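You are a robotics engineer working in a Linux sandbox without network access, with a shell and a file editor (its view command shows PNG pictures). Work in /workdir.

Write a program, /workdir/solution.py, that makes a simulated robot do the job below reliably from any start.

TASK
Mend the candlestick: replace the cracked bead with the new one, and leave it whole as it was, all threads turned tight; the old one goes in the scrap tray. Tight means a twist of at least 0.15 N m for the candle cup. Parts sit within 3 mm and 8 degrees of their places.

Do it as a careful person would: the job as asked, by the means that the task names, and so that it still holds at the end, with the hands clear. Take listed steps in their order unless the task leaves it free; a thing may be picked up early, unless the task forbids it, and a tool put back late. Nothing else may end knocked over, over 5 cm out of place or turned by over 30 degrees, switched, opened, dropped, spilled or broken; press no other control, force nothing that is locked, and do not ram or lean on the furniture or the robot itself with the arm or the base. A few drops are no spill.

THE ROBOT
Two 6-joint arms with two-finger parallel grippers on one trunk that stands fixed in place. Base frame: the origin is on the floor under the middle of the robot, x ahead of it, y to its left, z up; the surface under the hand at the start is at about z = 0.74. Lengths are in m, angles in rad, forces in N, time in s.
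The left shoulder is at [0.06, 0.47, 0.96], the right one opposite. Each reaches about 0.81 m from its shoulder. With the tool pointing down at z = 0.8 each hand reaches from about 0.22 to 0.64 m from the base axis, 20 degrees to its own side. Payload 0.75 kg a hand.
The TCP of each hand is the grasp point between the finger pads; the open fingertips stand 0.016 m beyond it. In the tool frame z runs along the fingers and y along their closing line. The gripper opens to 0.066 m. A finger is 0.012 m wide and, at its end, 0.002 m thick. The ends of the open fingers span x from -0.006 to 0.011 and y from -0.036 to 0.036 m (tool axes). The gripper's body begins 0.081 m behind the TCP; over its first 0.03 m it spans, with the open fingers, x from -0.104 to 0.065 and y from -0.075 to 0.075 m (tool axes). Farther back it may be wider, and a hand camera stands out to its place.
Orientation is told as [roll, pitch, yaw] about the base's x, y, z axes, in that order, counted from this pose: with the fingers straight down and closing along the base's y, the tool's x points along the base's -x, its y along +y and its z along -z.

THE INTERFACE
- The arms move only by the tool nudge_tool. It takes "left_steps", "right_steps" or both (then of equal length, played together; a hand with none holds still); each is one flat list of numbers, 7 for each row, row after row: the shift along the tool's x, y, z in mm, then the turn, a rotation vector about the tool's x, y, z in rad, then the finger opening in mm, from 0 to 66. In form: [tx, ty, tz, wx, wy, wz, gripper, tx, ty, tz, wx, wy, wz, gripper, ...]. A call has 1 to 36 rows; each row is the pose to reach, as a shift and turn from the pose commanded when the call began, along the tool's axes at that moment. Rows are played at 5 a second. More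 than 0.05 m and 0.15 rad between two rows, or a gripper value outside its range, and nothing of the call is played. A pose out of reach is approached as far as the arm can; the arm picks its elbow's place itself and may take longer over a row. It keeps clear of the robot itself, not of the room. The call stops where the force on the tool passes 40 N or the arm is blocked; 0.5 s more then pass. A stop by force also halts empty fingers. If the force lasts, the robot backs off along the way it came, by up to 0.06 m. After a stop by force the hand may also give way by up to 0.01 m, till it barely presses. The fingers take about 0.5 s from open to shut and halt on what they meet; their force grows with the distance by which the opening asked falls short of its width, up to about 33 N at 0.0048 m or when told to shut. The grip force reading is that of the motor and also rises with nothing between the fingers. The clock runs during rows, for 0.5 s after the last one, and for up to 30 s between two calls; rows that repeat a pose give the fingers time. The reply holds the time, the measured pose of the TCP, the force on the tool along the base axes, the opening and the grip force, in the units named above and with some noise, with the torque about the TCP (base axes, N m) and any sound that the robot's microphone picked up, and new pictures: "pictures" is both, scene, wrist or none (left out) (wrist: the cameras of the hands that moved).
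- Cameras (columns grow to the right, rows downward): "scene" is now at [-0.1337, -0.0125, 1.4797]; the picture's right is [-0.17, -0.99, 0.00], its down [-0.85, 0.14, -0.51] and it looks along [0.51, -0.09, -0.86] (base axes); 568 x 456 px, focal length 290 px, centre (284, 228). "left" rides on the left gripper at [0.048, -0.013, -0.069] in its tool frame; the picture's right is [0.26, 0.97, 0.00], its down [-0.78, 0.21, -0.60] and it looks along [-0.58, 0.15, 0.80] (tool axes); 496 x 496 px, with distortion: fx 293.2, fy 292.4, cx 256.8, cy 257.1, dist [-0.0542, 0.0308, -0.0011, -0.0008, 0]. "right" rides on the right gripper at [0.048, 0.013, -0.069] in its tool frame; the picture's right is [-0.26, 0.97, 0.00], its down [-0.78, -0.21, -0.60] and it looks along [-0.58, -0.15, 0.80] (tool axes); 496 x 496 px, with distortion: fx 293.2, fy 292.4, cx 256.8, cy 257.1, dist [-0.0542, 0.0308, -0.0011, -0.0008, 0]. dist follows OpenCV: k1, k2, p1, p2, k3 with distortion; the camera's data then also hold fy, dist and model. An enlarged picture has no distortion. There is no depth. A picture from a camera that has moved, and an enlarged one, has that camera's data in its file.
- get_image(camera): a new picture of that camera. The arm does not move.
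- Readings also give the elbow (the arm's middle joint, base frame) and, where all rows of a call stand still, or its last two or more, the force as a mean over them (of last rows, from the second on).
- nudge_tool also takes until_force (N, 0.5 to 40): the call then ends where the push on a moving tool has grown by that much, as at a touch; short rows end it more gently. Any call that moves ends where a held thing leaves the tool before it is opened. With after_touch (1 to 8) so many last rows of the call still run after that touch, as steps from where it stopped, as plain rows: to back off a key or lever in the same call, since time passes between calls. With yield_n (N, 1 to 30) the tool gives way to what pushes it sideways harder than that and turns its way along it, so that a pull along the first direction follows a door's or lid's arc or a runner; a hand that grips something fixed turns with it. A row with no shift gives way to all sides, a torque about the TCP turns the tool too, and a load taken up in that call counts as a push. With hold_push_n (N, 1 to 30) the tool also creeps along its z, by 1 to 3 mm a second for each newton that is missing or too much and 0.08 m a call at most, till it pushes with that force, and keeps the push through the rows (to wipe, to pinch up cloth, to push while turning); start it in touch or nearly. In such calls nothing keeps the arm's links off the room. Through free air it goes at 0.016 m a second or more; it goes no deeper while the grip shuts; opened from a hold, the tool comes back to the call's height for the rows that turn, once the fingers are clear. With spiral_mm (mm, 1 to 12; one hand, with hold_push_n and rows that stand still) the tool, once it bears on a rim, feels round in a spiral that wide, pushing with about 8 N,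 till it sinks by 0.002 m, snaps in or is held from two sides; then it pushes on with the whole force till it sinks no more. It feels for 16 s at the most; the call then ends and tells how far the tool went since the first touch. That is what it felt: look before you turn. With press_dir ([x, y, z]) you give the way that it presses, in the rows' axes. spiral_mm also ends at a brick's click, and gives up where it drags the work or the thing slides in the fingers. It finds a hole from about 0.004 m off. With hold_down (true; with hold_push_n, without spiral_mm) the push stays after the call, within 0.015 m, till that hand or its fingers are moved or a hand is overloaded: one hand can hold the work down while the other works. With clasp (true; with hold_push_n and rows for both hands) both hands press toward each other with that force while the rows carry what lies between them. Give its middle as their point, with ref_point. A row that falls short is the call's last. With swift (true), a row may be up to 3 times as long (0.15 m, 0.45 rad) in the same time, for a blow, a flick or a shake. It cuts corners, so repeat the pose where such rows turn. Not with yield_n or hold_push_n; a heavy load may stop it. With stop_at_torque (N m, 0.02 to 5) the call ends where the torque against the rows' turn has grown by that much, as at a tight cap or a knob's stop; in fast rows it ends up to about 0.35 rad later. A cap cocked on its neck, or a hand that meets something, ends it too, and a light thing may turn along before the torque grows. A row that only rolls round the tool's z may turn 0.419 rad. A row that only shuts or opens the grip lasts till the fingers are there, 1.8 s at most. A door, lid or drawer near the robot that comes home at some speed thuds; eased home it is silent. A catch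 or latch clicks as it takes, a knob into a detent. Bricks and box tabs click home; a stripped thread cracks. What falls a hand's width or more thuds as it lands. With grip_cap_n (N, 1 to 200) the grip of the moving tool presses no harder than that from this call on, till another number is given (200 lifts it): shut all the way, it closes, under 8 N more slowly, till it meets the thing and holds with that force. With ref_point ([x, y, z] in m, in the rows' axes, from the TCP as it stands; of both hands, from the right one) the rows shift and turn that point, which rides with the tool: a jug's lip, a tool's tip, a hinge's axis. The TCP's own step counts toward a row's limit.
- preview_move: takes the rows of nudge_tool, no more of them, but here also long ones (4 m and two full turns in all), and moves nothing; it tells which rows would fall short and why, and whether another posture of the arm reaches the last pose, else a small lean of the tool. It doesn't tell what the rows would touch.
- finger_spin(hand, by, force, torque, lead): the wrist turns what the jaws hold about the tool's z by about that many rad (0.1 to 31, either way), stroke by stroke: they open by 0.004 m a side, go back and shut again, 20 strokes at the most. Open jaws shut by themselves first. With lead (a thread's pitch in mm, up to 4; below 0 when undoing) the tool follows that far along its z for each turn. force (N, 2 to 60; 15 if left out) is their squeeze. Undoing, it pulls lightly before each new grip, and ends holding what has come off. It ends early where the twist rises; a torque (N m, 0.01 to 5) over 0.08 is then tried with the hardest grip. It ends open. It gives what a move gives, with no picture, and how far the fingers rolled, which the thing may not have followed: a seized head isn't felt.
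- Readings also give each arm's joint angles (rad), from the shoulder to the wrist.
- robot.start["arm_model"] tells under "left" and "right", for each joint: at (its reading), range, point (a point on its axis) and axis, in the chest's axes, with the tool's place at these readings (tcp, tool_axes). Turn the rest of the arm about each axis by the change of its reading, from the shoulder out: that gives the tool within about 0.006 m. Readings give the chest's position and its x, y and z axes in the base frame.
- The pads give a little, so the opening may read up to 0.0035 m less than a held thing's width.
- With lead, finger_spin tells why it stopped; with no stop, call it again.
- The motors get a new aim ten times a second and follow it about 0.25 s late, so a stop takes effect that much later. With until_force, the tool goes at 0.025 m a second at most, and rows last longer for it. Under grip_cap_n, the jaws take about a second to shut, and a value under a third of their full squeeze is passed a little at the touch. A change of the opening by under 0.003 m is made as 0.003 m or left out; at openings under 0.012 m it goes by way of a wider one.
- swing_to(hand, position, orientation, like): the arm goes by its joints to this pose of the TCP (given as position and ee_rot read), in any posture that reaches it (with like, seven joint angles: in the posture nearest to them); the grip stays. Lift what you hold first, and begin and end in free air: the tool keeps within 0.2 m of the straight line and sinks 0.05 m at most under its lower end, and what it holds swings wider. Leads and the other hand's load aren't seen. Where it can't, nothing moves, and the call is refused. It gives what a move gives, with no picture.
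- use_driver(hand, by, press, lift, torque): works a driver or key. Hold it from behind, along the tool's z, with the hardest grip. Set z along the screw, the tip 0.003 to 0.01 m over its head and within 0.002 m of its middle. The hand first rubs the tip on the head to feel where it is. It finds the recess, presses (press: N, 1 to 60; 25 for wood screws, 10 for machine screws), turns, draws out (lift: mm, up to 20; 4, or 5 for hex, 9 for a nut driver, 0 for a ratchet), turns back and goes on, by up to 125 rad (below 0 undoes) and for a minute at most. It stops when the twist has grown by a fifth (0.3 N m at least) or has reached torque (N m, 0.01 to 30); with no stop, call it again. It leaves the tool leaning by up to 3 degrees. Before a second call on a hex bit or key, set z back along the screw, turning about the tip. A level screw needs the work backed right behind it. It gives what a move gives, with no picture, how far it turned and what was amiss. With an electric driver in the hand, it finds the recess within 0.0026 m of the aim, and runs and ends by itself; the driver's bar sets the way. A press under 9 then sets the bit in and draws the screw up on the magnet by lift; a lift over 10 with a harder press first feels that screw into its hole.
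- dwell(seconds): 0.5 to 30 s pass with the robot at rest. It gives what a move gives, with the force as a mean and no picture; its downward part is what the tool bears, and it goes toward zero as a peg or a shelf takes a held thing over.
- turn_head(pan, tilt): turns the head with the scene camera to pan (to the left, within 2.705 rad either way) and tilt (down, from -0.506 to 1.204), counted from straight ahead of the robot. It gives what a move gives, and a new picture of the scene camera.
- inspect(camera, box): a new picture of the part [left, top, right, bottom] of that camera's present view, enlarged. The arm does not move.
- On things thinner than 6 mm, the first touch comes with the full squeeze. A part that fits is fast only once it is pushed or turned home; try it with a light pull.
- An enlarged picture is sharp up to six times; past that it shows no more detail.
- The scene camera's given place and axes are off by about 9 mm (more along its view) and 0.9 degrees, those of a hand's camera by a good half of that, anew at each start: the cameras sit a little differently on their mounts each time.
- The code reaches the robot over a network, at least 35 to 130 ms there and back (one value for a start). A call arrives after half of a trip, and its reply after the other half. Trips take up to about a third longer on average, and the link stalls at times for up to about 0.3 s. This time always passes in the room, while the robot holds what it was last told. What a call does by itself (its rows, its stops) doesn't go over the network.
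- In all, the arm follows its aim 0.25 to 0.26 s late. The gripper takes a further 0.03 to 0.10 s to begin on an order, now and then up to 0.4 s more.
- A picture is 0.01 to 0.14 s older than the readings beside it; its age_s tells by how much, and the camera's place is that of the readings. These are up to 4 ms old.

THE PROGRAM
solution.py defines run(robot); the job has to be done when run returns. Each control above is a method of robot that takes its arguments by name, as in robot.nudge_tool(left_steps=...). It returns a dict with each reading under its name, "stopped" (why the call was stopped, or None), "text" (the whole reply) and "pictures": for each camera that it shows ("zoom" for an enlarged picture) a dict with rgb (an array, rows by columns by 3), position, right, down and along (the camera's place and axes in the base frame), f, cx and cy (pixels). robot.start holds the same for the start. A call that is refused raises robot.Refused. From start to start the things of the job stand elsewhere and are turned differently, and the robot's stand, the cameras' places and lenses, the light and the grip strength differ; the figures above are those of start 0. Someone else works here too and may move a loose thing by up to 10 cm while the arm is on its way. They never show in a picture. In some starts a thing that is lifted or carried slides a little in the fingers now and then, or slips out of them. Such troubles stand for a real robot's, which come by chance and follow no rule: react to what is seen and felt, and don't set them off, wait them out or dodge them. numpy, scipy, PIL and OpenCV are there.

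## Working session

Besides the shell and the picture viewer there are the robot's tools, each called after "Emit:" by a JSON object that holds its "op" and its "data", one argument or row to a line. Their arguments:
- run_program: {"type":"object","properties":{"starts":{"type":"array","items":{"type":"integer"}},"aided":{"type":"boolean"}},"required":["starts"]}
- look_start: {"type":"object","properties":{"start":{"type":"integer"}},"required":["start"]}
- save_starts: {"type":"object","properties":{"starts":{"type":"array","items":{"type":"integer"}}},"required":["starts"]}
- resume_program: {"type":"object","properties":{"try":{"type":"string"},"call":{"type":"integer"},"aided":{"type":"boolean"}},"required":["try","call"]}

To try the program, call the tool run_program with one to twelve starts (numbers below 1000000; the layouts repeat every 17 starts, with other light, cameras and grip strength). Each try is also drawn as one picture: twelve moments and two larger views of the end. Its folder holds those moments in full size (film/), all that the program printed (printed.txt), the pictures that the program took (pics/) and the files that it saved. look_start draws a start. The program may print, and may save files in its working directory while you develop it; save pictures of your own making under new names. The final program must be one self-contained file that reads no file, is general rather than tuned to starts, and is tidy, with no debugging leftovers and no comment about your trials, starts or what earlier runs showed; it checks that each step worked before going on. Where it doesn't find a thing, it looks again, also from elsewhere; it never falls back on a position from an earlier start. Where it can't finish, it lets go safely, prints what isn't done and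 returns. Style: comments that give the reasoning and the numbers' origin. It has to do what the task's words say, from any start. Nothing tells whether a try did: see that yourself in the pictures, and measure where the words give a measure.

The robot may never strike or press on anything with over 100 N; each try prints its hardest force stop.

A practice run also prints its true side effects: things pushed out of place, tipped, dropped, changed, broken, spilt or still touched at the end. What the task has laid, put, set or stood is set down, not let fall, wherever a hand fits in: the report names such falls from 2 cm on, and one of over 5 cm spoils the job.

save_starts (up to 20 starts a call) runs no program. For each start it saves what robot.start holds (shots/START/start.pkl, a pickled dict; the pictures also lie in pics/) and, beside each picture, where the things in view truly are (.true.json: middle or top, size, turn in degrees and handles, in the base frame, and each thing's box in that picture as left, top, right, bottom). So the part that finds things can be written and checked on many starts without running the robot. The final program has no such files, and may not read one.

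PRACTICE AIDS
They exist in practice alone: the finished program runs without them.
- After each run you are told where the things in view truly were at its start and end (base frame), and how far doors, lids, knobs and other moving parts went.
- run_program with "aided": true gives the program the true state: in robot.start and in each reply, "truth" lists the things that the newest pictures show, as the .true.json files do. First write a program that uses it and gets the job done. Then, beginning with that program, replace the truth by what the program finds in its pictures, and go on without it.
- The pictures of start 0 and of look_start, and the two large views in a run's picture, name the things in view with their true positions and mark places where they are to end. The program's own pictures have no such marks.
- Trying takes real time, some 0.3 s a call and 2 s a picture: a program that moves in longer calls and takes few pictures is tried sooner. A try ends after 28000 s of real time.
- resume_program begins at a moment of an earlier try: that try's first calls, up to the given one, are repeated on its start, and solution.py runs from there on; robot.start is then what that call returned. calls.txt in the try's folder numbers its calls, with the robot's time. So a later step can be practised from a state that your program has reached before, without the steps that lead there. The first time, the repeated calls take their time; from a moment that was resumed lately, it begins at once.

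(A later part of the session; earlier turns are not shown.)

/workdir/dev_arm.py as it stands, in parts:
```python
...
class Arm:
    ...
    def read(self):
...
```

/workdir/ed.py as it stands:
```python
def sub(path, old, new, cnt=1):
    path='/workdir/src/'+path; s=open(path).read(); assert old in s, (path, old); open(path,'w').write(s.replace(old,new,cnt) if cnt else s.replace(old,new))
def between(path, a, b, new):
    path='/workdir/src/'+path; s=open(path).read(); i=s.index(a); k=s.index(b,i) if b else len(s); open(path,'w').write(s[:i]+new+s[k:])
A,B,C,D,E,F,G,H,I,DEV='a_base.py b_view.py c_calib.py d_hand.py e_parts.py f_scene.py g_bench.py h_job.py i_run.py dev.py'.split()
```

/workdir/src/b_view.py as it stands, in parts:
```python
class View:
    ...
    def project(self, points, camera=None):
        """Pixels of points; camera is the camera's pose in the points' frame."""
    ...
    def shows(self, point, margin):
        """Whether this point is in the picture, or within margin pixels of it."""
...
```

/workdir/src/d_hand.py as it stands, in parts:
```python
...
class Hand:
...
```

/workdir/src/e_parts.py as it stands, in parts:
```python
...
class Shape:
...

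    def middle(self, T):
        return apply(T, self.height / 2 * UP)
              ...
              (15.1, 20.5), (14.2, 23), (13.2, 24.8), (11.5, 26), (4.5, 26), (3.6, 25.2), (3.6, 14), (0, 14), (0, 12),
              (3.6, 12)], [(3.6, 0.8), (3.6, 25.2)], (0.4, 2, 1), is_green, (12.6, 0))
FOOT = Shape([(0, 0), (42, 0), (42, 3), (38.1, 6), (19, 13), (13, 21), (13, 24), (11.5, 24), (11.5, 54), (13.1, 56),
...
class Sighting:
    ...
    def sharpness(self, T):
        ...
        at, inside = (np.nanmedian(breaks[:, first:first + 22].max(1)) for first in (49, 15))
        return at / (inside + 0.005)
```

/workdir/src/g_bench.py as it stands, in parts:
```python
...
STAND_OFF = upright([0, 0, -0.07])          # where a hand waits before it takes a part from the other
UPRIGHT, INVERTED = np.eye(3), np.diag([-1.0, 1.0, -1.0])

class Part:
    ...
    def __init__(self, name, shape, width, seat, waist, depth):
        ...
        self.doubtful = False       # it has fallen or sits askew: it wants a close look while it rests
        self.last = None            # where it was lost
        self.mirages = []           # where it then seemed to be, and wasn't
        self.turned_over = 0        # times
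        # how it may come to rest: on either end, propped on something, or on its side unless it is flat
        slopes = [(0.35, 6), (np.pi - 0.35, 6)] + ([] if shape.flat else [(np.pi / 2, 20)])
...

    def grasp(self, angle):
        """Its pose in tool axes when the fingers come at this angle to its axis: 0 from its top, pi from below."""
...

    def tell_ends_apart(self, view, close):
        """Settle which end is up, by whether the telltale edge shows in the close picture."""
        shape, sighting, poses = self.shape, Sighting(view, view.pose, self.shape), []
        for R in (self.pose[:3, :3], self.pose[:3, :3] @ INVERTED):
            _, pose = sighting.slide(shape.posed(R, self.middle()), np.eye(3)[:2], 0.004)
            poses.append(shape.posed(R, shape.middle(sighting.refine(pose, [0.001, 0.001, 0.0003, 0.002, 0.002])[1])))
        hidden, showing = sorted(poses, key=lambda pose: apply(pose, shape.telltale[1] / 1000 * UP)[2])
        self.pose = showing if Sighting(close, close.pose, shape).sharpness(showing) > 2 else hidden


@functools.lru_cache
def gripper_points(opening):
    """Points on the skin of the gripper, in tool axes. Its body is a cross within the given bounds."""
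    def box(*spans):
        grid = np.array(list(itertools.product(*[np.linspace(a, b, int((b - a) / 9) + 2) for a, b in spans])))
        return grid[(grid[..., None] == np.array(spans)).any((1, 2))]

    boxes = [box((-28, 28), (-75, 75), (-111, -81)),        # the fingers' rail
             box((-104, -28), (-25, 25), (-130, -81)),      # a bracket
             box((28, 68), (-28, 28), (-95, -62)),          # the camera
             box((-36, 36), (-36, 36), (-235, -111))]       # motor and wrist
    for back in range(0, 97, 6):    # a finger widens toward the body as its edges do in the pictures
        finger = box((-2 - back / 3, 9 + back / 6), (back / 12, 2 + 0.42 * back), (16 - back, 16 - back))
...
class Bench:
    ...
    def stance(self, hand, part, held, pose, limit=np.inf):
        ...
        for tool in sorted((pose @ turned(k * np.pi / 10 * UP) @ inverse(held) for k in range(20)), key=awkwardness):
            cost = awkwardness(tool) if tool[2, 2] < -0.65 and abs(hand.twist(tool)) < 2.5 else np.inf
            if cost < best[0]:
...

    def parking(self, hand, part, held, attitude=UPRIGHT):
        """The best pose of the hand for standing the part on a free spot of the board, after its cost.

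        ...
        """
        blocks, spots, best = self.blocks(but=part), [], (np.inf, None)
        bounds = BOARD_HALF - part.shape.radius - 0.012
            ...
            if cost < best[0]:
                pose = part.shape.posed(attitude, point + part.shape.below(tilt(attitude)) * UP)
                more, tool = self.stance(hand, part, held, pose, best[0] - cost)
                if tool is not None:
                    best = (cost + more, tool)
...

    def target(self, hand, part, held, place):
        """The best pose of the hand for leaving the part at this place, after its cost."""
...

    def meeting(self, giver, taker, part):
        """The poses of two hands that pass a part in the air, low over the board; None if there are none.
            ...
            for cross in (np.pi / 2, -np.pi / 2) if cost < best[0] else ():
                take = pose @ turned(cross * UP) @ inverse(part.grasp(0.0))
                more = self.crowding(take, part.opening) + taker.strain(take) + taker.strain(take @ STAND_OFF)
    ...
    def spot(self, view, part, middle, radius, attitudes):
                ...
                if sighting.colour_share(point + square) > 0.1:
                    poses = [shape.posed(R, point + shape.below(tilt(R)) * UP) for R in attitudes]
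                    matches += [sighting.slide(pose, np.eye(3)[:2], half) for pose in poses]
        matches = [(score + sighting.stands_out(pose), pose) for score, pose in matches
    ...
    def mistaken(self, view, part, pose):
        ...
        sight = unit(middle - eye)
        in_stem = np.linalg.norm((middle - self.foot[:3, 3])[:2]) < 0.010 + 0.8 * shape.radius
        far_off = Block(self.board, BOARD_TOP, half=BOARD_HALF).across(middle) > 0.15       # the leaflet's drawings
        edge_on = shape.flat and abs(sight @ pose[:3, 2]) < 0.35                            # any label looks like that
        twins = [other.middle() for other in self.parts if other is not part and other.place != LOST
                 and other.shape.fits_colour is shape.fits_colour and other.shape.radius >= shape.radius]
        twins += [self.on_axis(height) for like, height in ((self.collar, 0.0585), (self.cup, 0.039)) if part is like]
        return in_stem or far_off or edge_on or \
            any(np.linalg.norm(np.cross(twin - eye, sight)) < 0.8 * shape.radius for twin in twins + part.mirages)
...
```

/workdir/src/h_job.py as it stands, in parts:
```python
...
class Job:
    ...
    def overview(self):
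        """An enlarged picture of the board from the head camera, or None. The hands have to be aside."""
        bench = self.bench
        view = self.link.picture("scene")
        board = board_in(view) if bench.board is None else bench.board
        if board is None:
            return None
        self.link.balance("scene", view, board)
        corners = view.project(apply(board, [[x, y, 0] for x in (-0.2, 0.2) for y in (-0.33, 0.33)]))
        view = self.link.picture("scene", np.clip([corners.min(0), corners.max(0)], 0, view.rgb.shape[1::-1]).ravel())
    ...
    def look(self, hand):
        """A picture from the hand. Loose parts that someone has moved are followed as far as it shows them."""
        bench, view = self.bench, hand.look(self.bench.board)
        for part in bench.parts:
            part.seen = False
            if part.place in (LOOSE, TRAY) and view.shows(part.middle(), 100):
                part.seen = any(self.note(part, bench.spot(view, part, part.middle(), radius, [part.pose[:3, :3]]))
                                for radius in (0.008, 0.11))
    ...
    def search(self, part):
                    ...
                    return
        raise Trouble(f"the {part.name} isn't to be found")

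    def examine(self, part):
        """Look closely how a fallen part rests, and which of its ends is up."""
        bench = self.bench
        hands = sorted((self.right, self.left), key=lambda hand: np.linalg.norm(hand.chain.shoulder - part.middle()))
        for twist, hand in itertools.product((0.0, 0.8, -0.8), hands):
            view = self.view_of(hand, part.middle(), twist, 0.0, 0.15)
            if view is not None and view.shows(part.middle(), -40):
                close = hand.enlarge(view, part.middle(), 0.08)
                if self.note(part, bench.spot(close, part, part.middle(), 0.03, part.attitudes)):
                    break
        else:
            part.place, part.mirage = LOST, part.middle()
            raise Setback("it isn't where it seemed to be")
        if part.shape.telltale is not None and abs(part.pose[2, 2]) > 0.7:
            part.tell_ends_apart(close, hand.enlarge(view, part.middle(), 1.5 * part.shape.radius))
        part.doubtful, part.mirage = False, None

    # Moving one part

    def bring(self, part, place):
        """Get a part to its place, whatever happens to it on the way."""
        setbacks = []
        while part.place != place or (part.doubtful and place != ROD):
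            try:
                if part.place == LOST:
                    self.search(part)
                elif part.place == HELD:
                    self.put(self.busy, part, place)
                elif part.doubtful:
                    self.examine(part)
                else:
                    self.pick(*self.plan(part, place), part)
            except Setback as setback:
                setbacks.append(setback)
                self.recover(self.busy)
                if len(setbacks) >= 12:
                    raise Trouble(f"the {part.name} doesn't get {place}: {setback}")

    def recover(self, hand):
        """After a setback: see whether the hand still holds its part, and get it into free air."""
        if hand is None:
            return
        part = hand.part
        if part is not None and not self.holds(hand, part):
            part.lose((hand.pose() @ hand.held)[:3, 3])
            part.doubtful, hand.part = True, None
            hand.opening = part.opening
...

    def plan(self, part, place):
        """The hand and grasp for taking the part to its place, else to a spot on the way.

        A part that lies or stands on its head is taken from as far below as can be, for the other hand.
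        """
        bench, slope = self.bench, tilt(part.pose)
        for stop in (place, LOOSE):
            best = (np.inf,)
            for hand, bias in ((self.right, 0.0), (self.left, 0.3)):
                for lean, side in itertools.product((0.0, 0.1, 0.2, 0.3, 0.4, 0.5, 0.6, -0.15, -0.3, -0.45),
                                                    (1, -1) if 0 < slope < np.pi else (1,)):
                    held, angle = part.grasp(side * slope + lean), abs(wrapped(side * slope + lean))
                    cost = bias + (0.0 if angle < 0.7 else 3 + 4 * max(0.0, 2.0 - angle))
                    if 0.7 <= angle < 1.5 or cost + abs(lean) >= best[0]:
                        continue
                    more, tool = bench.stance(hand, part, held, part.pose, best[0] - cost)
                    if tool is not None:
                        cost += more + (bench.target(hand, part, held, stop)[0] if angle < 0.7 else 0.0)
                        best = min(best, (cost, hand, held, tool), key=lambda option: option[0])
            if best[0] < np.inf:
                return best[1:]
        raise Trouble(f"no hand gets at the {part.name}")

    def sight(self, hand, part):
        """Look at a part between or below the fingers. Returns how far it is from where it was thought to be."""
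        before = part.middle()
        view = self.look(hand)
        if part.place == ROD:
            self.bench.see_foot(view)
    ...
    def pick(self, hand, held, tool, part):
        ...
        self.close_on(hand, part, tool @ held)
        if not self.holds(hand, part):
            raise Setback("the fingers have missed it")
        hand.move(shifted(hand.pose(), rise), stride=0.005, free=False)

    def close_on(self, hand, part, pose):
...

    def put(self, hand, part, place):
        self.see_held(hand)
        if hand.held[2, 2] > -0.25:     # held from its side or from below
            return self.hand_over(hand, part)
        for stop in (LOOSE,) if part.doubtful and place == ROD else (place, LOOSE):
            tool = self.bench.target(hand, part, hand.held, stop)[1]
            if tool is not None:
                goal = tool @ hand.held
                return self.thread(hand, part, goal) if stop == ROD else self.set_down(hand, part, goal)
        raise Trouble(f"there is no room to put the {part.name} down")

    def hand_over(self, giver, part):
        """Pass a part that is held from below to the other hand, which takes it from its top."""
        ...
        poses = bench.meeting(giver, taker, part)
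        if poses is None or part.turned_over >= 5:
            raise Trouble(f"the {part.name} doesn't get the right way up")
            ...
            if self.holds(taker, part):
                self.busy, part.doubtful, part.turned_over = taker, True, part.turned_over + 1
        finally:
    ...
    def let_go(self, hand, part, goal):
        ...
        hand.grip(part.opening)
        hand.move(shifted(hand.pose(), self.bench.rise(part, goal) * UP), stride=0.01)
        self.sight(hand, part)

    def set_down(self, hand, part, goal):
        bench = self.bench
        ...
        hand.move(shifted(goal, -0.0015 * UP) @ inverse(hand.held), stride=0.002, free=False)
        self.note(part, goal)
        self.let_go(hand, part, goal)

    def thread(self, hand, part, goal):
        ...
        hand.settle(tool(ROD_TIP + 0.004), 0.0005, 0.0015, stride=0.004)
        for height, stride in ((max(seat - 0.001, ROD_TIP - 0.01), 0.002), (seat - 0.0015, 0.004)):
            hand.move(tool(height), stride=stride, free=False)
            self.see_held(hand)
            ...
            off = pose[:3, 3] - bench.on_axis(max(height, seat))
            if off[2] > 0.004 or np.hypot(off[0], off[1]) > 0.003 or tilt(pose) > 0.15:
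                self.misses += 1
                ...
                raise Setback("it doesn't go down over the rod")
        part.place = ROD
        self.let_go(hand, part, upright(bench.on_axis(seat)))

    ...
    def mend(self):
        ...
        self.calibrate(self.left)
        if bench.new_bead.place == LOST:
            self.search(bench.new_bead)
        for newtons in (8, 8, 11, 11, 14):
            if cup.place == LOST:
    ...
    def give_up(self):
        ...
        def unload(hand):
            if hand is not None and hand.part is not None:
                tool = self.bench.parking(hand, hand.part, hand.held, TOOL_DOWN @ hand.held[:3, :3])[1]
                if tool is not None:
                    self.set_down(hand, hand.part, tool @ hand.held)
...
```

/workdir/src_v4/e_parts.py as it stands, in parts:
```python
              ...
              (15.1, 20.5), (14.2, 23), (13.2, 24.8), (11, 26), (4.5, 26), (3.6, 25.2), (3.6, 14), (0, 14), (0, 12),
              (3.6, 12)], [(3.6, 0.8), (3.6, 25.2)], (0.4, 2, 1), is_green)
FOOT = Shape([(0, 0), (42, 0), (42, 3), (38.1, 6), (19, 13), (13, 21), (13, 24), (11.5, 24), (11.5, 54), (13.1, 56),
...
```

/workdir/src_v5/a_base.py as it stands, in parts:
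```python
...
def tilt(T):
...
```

```bash
cd /workdir; cat > t.py <<'EOF'
exec(open('/workdir/off.py').read())
from scipy.spatial import cKDTree
b=Bench()
for p in (b.cup,b.new_bead,b.collar,b.pan):
    for side in (1,-1):
        out=[]
        for a in (1.3,1.5,1.6,1.8,2.0,2.2,2.6,3.14):
            g=apply(inverse(p.grasp(side*a)),gripper_points(round(1000*p.width)))
            t=apply(turned(np.pi/2*UP)@inverse(p.grasp(0.0)),gripper_points(p.opening)); t2=apply(turned(np.pi/2*UP)@inverse(p.grasp(0.0)),gripper_points(round(1000*p.width)))
            tree=cKDTree(g); far=np.linalg.norm(t,axis=1)>0.075
            out.append(f"{a}:{1000*tree.query(t[far])[0].min():.0f}/{1000*tree.query(t[~far])[0].min():.0f}/{1000*tree.query(t2[~far])[0].min():.0f}")
        print(p.name,side,' '.join(out))
EOF
python3 t.py; grep -h "> hand_over" -A3 runs/02[678]*/log.txt | grep "see_held\|hand_over" | sed 's/  */ /g; s/world.*//' | cut -c1-120
```

```text
candle cup 1 1.3:1/2/3 1.5:6/4/3 1.6:17/3/4 1.8:29/6/5 2.0:36/7/6 2.2:40/7/6 2.6:43/10/7 3.14:41/14/9
candle cup -1 1.3:2/2/4 1.5:9/4/4 1.6:18/5/5 1.8:34/7/6 2.0:40/7/6 2.2:42/9/7 2.6:43/10/8 3.14:41/14/9
new bead 1 1.3:0/3/2 1.5:6/4/6 1.6:16/5/6 1.8:33/8/7 2.0:42/9/8 2.2:50/10/9 2.6:53/13/10 3.14:52/17/12
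new bead -1 1.3:2/4/4 1.5:6/6/6 1.6:14/7/7 1.8:30/8/8 2.0:44/10/9 2.2:52/12/10 2.6:53/13/11 3.14:52/17/12
upper collar 1 1.3:1/2/3 1.5:9/4/5 1.6:19/5/5 1.8:39/6/6 2.0:49/8/7 2.2:56/9/8 2.6:65/11/8 3.14:63/16/10
upper collar -1 1.3:2/4/4 1.5:13/5/5 1.6:22/7/6 1.8:38/7/7 2.0:52/8/8 2.2:60/9/8 2.6:64/12/8 3.14:63/16/10
drip pan 1 1.3:2/13/13 1.5:8/16/16 1.6:19/18/18 1.8:33/20/20 2.0:43/22/21 2.2:52/24/23 2.6:63/27/26 3.14:62/34/30
drip pan -1 1.3:1/8/13 1.5:3/14/19 1.6:9/18/19 1.8:26/22/21 2.0:40/23/23 2.2:52/25/24 2.6:62/29/26 3.14:62/34/30
 > hand_over (right, new bead) #155 t=354.0 r=74
 > hand_over (right, upper collar) #197 t=444.8 r=186
 > hand_over (right, drip pan) #237 t=540.0 r=343
```

```bash
cd /workdir; cat > t.py <<'EOF'
exec(open('/workdir/ed.py').read())
# shapes
sub(E,'''    def middle(self, T):''','''    def resting(self, R, point):
        """Its pose in this attitude on a floor, with its middle over this point of it."""
        return self.posed(R, point + self.below(tilt(R)) * UP)

    def middle(self, T):''')
sub(E,'(0.4, 2, 1), is_green, (12.6, 0))','(0.4, 2, 1), is_green)')
sub(E,'''        return at / (inside + 0.005)
''','''        return at / (inside + 0.005)

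    def marbling(self, T):
        """The pattern on the flat top of a bead at this pose, as a spectrum round each of six rings."""
        rings = np.array([circle(radius, self.shape.height, 72)[0] for radius in np.linspace(0.0055, 0.0105, 6)])
        light = np.log(self.view.colours(self.view.project(apply(T, rings), self.camera))[..., 1] + 12)
        light = np.nan_to_num(light - light.mean(1, keepdims=True))
        return np.fft.rfft(light / (np.linalg.norm(light) + 1e-9))
''')
# parts
sub(G,'''        self.last = None            # where it was lost
''','''        self.fallen = False         # since it was last set down
        self.last = None            # where it was lost
''')
sub(G,'''        self.turned_over = 0        # times
''','''        self.picks = self.flips = 0
        self.top_face = None        # a bead's marbling, as first seen
''')
between(G,'    def grasp(self','    def middle(self','''    def grasp(self, angle, depth):
        """Its pose in tool axes when the fingers come at this angle to its axis: 0 from its top, pi from below."""
        if abs(np.cos(angle)) > 0.6:    # it stands on one end, and the tips keep 2 mm off the floor
            room = self.waist if np.cos(angle) > 0 else self.shape.height - self.waist
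            depth = min(depth, (room - 0.002 - PAD_HALF * abs(np.sin(angle))) / abs(np.cos(angle)))
        return inverse(tool_pose(self.waist * UP, 0.0, angle) @ upright([-PAD_MIDDLE, 0, depth - FINGERTIP]))

    def attitudes_for(self, held):
        """The attitudes of rest in which a hand that holds it like this is nearest to the vertical."""
        slope = min(map(tilt, self.attitudes), key=lambda slope: abs(np.pi - tilt(held) - slope))
        return [R for R in self.attitudes if abs(tilt(R) - slope) < 0.01]

''')
between(G,'    def tell_ends_apart','@functools','''    def tell_ends_apart(self, view, close):
        """Settle which end is up, by what the close picture shows of that end."""
        shape, sighting, poses = self.shape, Sighting(view, view.pose, self.shape), []
        for R in (self.pose[:3, :3], self.pose[:3, :3] @ INVERTED):
            _, pose = sighting.slide(shape.posed(R, self.middle()), np.eye(3)[:2], 0.004)
            poses.append(shape.posed(R, shape.middle(sighting.refine(pose, [0.001, 0.001, 0.0003, 0.002, 0.002])[1])))
        on_head, standing = sorted(poses, key=lambda pose: pose[2, 2])
        sighting = Sighting(close, close.pose, shape)
        if shape.telltale is None:
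            # however it is turned, the same face correlates by over 0.85, and the other by under 0.6
            face = sighting.marbling(standing)
            self.top_face = face if self.top_face is None else self.top_face
            stands = np.fft.irfft((face * self.top_face.conj()).sum(0)).max() > 0.7
        elif shape.telltale[1] > 0:
            stands = sighting.sharpness(standing) > 2
        else:
            stands = sighting.sharpness(on_head) < 2
        # collar and bead fit either way up, so they aren't turned over again and again
        self.pose = standing if stands or (self.flips >= 3 and shape is not PAN) else on_head


''')
sub(G,'def parking(self, hand, part, held, attitude=UPRIGHT):','def parking(self, hand, part, held, attitude, limit):')
sub(G,'''"""The best pose of the hand for standing the part on a free spot of the board, after its cost.''','''"""The best pose of the hand for leaving the part on a free spot of the board, after its cost.''')
sub(G,'self.blocks(but=part), [], (np.inf, None)','self.blocks(but=part), [], (limit, None)')
sub(G,'''                pose = part.shape.posed(attitude, point + part.shape.below(tilt(attitude)) * UP)
                more, tool = self.stance(hand, part, held, pose, best[0] - cost)
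''','''                more, tool = self.stance(hand, part, held, part.shape.resting(attitude, point), best[0] - cost)
''')
between(G,'    def target(self','    def meeting','''    def next_stop(self, hand, part, held, place, limit=np.inf):
        """Where a part that is held like this goes on its way to this place: cost, place and the hand's pose.

        At best it is stood upright at its place, else on a free spot. Failing that it is left askew or
        lying, where the hands get at it better. The pose is None if nothing costs less than the limit.
        """
        angle, askew = np.pi - tilt(held), part.attitudes_for(held)[::2]
        for detour, stop, attitudes, allowed in (
                (0, ROD, [UPRIGHT], place == ROD and angle < 0.65 and not part.doubtful),
                (0, TRAY, [UPRIGHT], place == TRAY and angle < STEEPEST),
                (2, TRAY, askew, place == TRAY),
                (3 * (place != LOOSE), LOOSE, [UPRIGHT], angle < STEEPEST),
                (12, LOOSE, askew, True)):
            best = (limit - detour, None)
            for R in attitudes if allowed and best[0] > 0 else ():
                if stop == LOOSE:
                    option = self.parking(hand, part, held, R, best[0])
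                else:
                    point = self.on_axis(part.seat) if stop == ROD else self.tray[:3, 3] + TRAY_FLOOR * UP
                    option = self.stance(hand, part, held, part.shape.resting(R, point), best[0])
                best = best if option[1] is None else option
            if best[1] is not None:
                return best[0] + detour, stop, best[1]
        return np.inf, None, None

''')
sub(G,"inverse(part.grasp(0.0))","inverse(part.grasp(0.0, part.depth))")
sub(G,"if tool[2, 2] < -0.65 and abs","if np.pi - tilt(tool) < STEEPEST and abs")
sub(G,'''UPRIGHT, INVERTED = np''','''STEEPEST = 0.86         # rad from the vertical: leaning farther, the gripper's body meets the board
FROM_BELOW = 1.75       # rad from a part's top: held so, it leaves 25 mm of room for the other gripper
UPRIGHT, INVERTED = np''')
sub(G,"poses = [shape.posed(R, point + shape.below(tilt(R)) * UP) for R in attitudes]\n                    matches += [sighting.slide(pose, np.eye(3)[:2], half) for pose in poses]","matches += [sighting.slide(shape.resting(R, point), np.eye(3)[:2], half) for R in attitudes]")
sub(G,'''        in_stem = np.linalg.norm((middle - self.foot[:3, 3])[:2]) < 0.010 + 0.8 * shape.radius
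''','''        # a flat part may lie on the foot's dome, up to its stem; the others roll off
        on_foot = np.linalg.norm((middle - self.foot[:3, 3])[:2]) < (0.010 + 0.8 * shape.radius if shape.flat else 0.038)
''')
sub(G,'return in_stem or','return on_foot or')
sub(G,'''        twins = [other.middle() for other in self.parts if other is not part and other.place != LOST
                 and other.shape.fits_colour is shape.fits_colour and other.shape.radius >= shape.radius]
''','''        twins = [other.middle() for other in self.parts
                 if other is not part and other.shape is shape and other.place != LOST]
''')
# job
sub(H,'''        bench, view = self.bench, hand.look(self.bench.board)
        for part in bench.parts:
''','''        bench, view = self.bench, hand.look(self.bench.board)
        if hand.part is not None:
            hand.part.pose = hand.pose() @ hand.held
        for part in bench.parts:
''')
sub(H,'''        raise Trouble(f"the {part.name} isn't to be found")
''','''        if not part.mirages:
            raise Trouble(f"the {part.name} isn't to be found")
        part.mirages = []
        raise Setback("it is nowhere else, so it may be where it seemed to be after all")
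''')
between(H,'    def examine(self','    # Moving one part','''    def examine(self, part):
        """Look closely how a part rests, till two pictures agree on its place, and which of its ends is up."""
        bench = self.bench
        hands = sorted((self.right, self.left), key=lambda hand: np.linalg.norm(hand.chain.shoulder - part.middle()))
        for hand, twist in itertools.product(hands, (0.0, 0.8, -0.8)):
            before = part.middle()
            view = self.view_of(hand, before, twist, 0.0, 0.15)
            if view is not None and view.shows(before, -40):
                close = hand.enlarge(view, before, 0.08)
                if not self.note(part, bench.spot(close, part, before, 0.03, part.attitudes)):
                    self.note(part, bench.spot(view, part, before, 0.11, part.attitudes))   # it may have rolled on
                elif np.linalg.norm(part.middle() - before) < 0.005:
                    break
        else:
            part.place = LOST
            part.mirages.append(part.middle())
            raise Setback("it isn't where it seemed to be")
        if part in (bench.pan, bench.collar, bench.new_bead) and abs(part.pose[2, 2]) > 0.7:
            part.tell_ends_apart(close, hand.enlarge(view, part.middle(), 1.5 * part.shape.radius))
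        # a bead that lies is looked at again once it stands
        part.doubtful, part.mirages = False, []

''')
between(H,'    def bring(self','    def recover','''    def bring(self, part, place):
        """Get a part to its place, whatever happens to it on the way."""
        setbacks = 0
        while part.place != place or (part.doubtful and place != ROD) or (part.fallen and place == TRAY):
            try:
                if part.place == LOST:
                    self.search(part)
                elif part.place == HELD:
                    self.put(self.busy, part, place)
                elif part.doubtful:
                    self.examine(part)
                else:
                    grasp = self.plan(part, place)
                    if grasp is not None:
                        self.pick(*grasp, part)
                    elif part.place == place:       # it has fallen into a corner of the tray, where it belongs
                        return
                    else:
                        raise Trouble(f"no hand gets at the {part.name}")
            except Setback as setback:
                setbacks += 1
                self.recover(self.busy)
                if setbacks >= 15:
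                    raise Trouble(f"the {part.name} doesn't get {place}: {setback}")

''')
sub(H,'part.doubtful, hand.part = True, None','part.doubtful, part.fallen, hand.part = True, True, None')
between(H,'    def plan(self','    def sight(self','''    def plan(self, part, place):
        """The hand, grasp and pose that get the part to its place with the least ado; None if no hand gets at it.

        A part that lies or stands on its head may be taken from below, for the other hand.
        """
        bench, slope, best = self.bench, tilt(part.pose), (np.inf, None)
        leans = (0.0, 0.1, 0.2, 0.3, 0.4, 0.5, 0.6, 0.75, -0.15, -0.3, -0.45, -0.6, -0.75)
        angles = [side * slope + lean for lean in leans for side in ((1, -1) if 0 < slope < np.pi else (1,))]
        # a shallow grip, just past its waist, is for where something low is in the fingertips' way
        for depth, (hand, bias), angle in itertools.product(
                (part.depth, 0.004), ((self.right, 0.0), (self.left, 0.3)),
                sorted(angles, key=lambda angle: STEEPEST < abs(wrapped(angle)) < FROM_BELOW)):
            held, cost = part.grasp(angle, depth), bias + 3 * (depth < part.depth)
            more, tool = bench.stance(hand, part, held, part.pose, best[0] - cost)
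            if tool is not None:
                if self.is_for_other_hand(part, held):
                    more += 7 + 4 * max(0.0, 2.1 - abs(wrapped(angle)))
                else:
                    more += bench.next_stop(hand, part, held, place, best[0] - cost - more)[0]
                if cost + more < best[0]:
                    best = (cost + more, (hand, held, tool))
        return best[1]

    def is_for_other_hand(self, part, held):
        """Whether a part is held from below, and has to be turned over. In the tray, any way up will do."""
        return np.pi - tilt(held) > FROM_BELOW and part is not self.bench.old_bead

''')
sub(H,'''        bench = self.bench
        self.use(hand)
        hand.opening = part.opening
        rise =''','''        bench = self.bench
        part.picks += 1
        if part.picks > 25:
            raise Trouble(f"the {part.name} has been taken up too often in vain")
        self.use(hand)
        hand.opening = part.opening
        rise =''')
sub(H,'''        if not self.holds(hand, part):
            raise Setback("the fingers have missed it")
''','''        if not self.holds(hand, part):
            raise Setback("the fingers have missed it")
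        part.doubtful = part is bench.new_bead and abs(part.pose[2, 2]) < 0.7   # which end is up shows once it stands
''')
sub(H,'''        # a bead that lies is looked at again once it stands
''','')
between(H,'    def put(self','    def hand_over','''    def put(self, hand, part, place):
        self.see_held(hand)
        if self.is_for_other_hand(part, hand.held):
            return self.hand_over(hand, part)
        _, stop, tool = self.bench.next_stop(hand, part, hand.held, place)
        if tool is None:
            raise Trouble(f"there is no room to put the {part.name} down")
        (self.thread if stop == ROD else self.set_down)(hand, part, tool @ hand.held)

''')
sub(H,'''        if poses is None or part.turned_over >= 5:''','''        if poses is None:''')
sub(H,'self.busy, part.doubtful, part.turned_over = taker, True, part.turned_over + 1','self.busy, part.doubtful, part.flips = taker, True, part.flips + 1')
sub(H,'''        hand.move(shifted(hand.pose(), self.bench.rise(part, goal) * UP), stride=0.01)
        self.sight(hand, part)
''','''        hand.move(shifted(hand.pose(), self.bench.rise(part, goal) * UP), stride=0.01)
        if not part.doubtful:
            self.sight(hand, part)
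''')
sub(H,'''        self.note(part, goal)
        self.let_go''','''        self.note(part, goal)
        part.fallen, part.doubtful = False, part.doubtful or tilt(goal) > 0.1
        self.let_go''')
sub(H,'''        for height, stride in ((max(seat - 0.001, ROD_TIP - 0.01), 0.002), (seat - 0.0015, 0.004)):
''','''        # the soft arm may end a way down 4 mm short; a part that is caught on the tip stays farther up
        for height, stride, slack in ((max(seat - 0.001, ROD_TIP - 0.01), 0.002, 0.006), (seat - 0.0015, 0.004, 0.004)):
''')
sub(H,'if off[2] > 0.004 or','if off[2] > slack or')
sub(H,'''        part.place = ROD
        self.let_go''','''        part.place, part.doubtful = ROD, False
        self.let_go''')
sub(H,'''        if bench.new_bead.place == LOST:
            self.search(bench.new_bead)
''','''        bench.new_bead.doubtful = True
        self.bring(bench.new_bead, LOOSE)       # nothing is taken apart before the new bead has been seen closely
''')
sub(H,'''                tool = self.bench.parking(hand, hand.part, hand.held, TOOL_DOWN @ hand.held[:3, :3])[1]
''','''                tool = self.bench.next_stop(hand, hand.part, hand.held, LOOSE)[2]
''')
EOF
python3 t.py; grep -n "target(\|\.mirage\b\|turned_over\|grasp(" src/*.py; time python3 dry.py 0 1 6 7 16
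```

```text
src/g_bench.py:35:    def grasp(self, angle, depth):
src/g_bench.py:263:                take = pose @ turned(cross * UP) @ inverse(part.grasp(0.0, part.depth))
src/h_job.py:236:            held, cost = part.grasp(angle, depth), bias + 3 * (depth < part.depth)Traceback (most recent call last):
  File "/workdir/dry.py", line 63, in <module>
    try: j.mend(); e='ok'
         ~~~~~~^^
  File "/workdir/src/h_job.py", line 590, in mend
    self.bring(bench.new_bead, LOOSE)       # nothing is taken apart before the new bead has been seen closely
    ~~~~~~~~~~^^^^^^^^^^^^^^^^^^^^^^^
  File "/workdir/src/h_job.py", line 185, in bring
    self.examine(part)
    ~~~~~~~~~~~~^^^^^^
  File "/workdir/src/h_job.py", line 159, in examine
    if view is not None and view.shows(before, -40):
                            ^^^^^^^^^^
AttributeError: 'V' object has no attribute 'shows'

real	0m2.269s
user	0m1.727s
sys	0m0.208s
```

```bash
cd /workdir; wc -l src/*.py; cat dry.py; cat mk.sh; cat xs.py; cat none.py
```

```text
   132 src/a_base.py
   191 src/b_view.py
    91 src/c_calib.py
   257 src/d_hand.py
   151 src/dev.py
   208 src/e_parts.py
    61 src/f_scene.py
   354 src/g_bench.py
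   630 src/h_job.py
    10 src/i_run.py
  2085 total
# kinematic dry run: ideal eyes, joints with bands
exec(open('/workdir/off.py').read())
import time
class Fake:
    class Refused(Exception): pass
    def __init__(s,n):
        s.start=pickle.load(open(f'/workdir/shots/{n}/start.pkl','rb')); s.now=dict(s.start); s.t=0; s.calls=0
        s.ch={h:Chain(s.start,h) for h in ('left','right')}
        s.q={h:s.ch[h].at.copy() for h in s.ch}; s.cq={h:s.q[h].copy() for h in s.ch}; s.cmd={h:s.ch[h].pose(s.q[h]) for h in s.ch}
        s.true={}
        for f in glob.glob(f'/workdir/shots/{n}/**/*.true.json',recursive=True):
            j=json.load(open(f)); j=j if isinstance(j,list) else j.get('things',j.get('truth'))
            for t in j: s.true.setdefault(t['name'],t)
    def go(s,h,T):
        c=s.ch[h]; q=c.joints(T,s.cq[h])
        if q is None: print('   IK fail',h); return
        s.cq[h]=q; mid=q+Hand.SAG*c.weight(q); s.q[h]=np.clip(s.q[h],mid-Hand.HALF_BAND,mid+Hand.HALF_BAND)
    def reply(s):
        s.calls+=1; s.t+=0.6
        for h,c in s.ch.items():
            T=c.pose(s.q[h]); s.now[h+'_position']=T[:3,3]; s.now[h+'_ee_rot']=Rotation.from_matrix(T[:3,:3]@TOOL_DOWN.T).as_euler('xyz')
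            a=np.zeros(7); a[c.used]=s.q[h]; s.now[h+'_joint angles']=a
        s.now['stopped']=None; s.now['t']=s.t; return dict(s.now)
    def nudge_tool(s,left_steps=None,right_steps=None,**k):
        for h,rows in (('left',left_steps),('right',right_steps)):
            if rows is None: continue
            base=s.cmd[h]
            for r in np.reshape(rows,(-1,7)):
                s.cmd[h]=base@frame(turn(r[3:6]),r[:3]/1000); s.go(h,s.cmd[h]); s.t+=0.2; s.now[h+'_finger_gap']=r[6]/1000
        return s.reply()
    def swing_to(s,hand,position,orientation):
        T=frame(Rotation.from_euler('xyz',orientation).as_matrix()@TOOL_DOWN,position); a=s.cmd[hand]
        for k in range(10): s.go(hand,between(a,T,(k+1)/10,0))
        s.cmd[hand]=T; s.t+=2; return s.reply()
    def dwell(s,seconds): return s.reply()
    def turn_head(s,**k): return s.reply()
class V: sees_board=True
def make(n,verbose=True):
    r=Fake(n); j=Job(r); b=j.bench
    def centre(n): return np.array(r.true[n]['centre'] if 'centre' in r.true[n] else r.true[n]['top'])
    C=centre('candlestick foot' if 'candlestick foot' in r.true else 'cracked bead')*[1,1,0]+BOARD_TOP*UP
    def survey():
        for h in (j.left,j.right): h.swing(h.aside); h.grip(48)
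        b.board=upright(C); b.foot=upright(C); b.tray=upright(C+[.06,-.18,0])
        for p in b.parts: p.pose=upright(b.on_axis(p.seat))
        b.new_bead.place=LOOSE; b.new_bead.pose=upright(centre('new bead')*[1,1,0]+BOARD_TOP*UP)
    j.survey=survey
    for h in (j.left,j.right): h.look=lambda board:V(); h.fingers_seen=2
    j.look=lambda h:V(); j.sight=lambda h,p,*a,**k:np.zeros(3); j.see_held=lambda h:V(); j.holds=lambda h,p:True
    b.see_foot=lambda v:True; j.wind_up=lambda:0.3
    globals()['tray_in']=lambda *a:None
    return r,j
if __name__=='__main__':
  for n in [int(a) for a in sys.argv[1:]] or range(17):
    r,j=make(n); out=[]; t0=time.time()
    def wrap(name,fmt):
        f=getattr(j,name)
        def g(*a):
            res=f(*a); out.append(fmt(res,*a)); return res
        setattr(j,name,g)
    wrap('plan',lambda res,p,pl:f"{p.name.split()[0][:3]}{p.name.split()[1][:3]}:{res[0].side[0]}{np.arcsin(-res[1][0,2]):+.1f}")
    wrap('plan_strokes',lambda res:f"[{j.lean} {j.sweep:.1f}]"); wrap('recover',lambda res,h:'RECOVER'); wrap('steady_foot',lambda res,n:f"<{np.round(j.left.joints(),1)}>")
    try: j.mend(); e='ok'
    except (Trouble,Setback) as x: e=repr(x)
    print(n,e,f"t={r.t:.0f} calls={r.calls} cpu={time.time()-t0:.0f}",' '.join(out),flush=True)
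#!/bin/bash
# dev build: core + dev helpers + the given experiment (+ checkpoint file)
cd /workdir; cat src/[a-z]_*.py src/dev.py > solution.py
if [ -n "$2" ]; then echo "BLOB='$(cat $2)'" >> solution.py; fi
cat $1 >> solution.py; python3 -m py_compile solution.py
# stress: drop carried parts on purpose (practice only)
def body(robot):
    rng = np.random.default_rng(int(1e4 * abs(robot.start['right_position'][0] + robot.start['left_position'][2])))
    state = dict(n=0, parts={})
    travel = Bench.travel
    def dropping(b, hand, goal):
        part = hand.part
        if part is not None and STACK[-1] in ('set_down', 'thread') and state['n'] < DROPS and state['parts'].get(part.name, 0) < 1 and rng.random() < CHANCE:
            for _ in range(30):
                a = hand.pose(); share = rng.uniform(0, 1)
                p = a[:3, 3] + share * (goal[:3, 3] - a[:3, 3]); p[2] = max(a[2, 3], goal[2, 3]) + 0.005 if rng.random() < .6 else p[2] + 0.02
                T = tool_pose(p, hand.heading(p) + rng.uniform(-1.5, 1.5), rng.choice([0, .5, .8, -.6, .8]))
                if hand.strain(T) < 0.7 and b.crowding(T, 66) < 1 and min(k.gap(apply(T @ hand.held, circle(part.shape.radius, 0, 12)[0])) for k in b.blocks()) > 0.006:
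                    state['n'] += 1; state['parts'][part.name] = 1
                    travel(b, hand, T)
                    hand.opening = part.opening
                    try: hand.play([hand.aim @ upright([0, s * 0.003, 0]) for s in (1, 2, 3, 3)])
                    except Setback: pass
                    hand.grip(0, 15); log('DROPPED', part.name, rel(T[:3, 3]))
                    raise Setback('dropped on purpose')
        return travel(b, hand, goal)
    Bench.travel = dropping
    _run(robot)
DROPS, CHANCE = 4, 0.6
```

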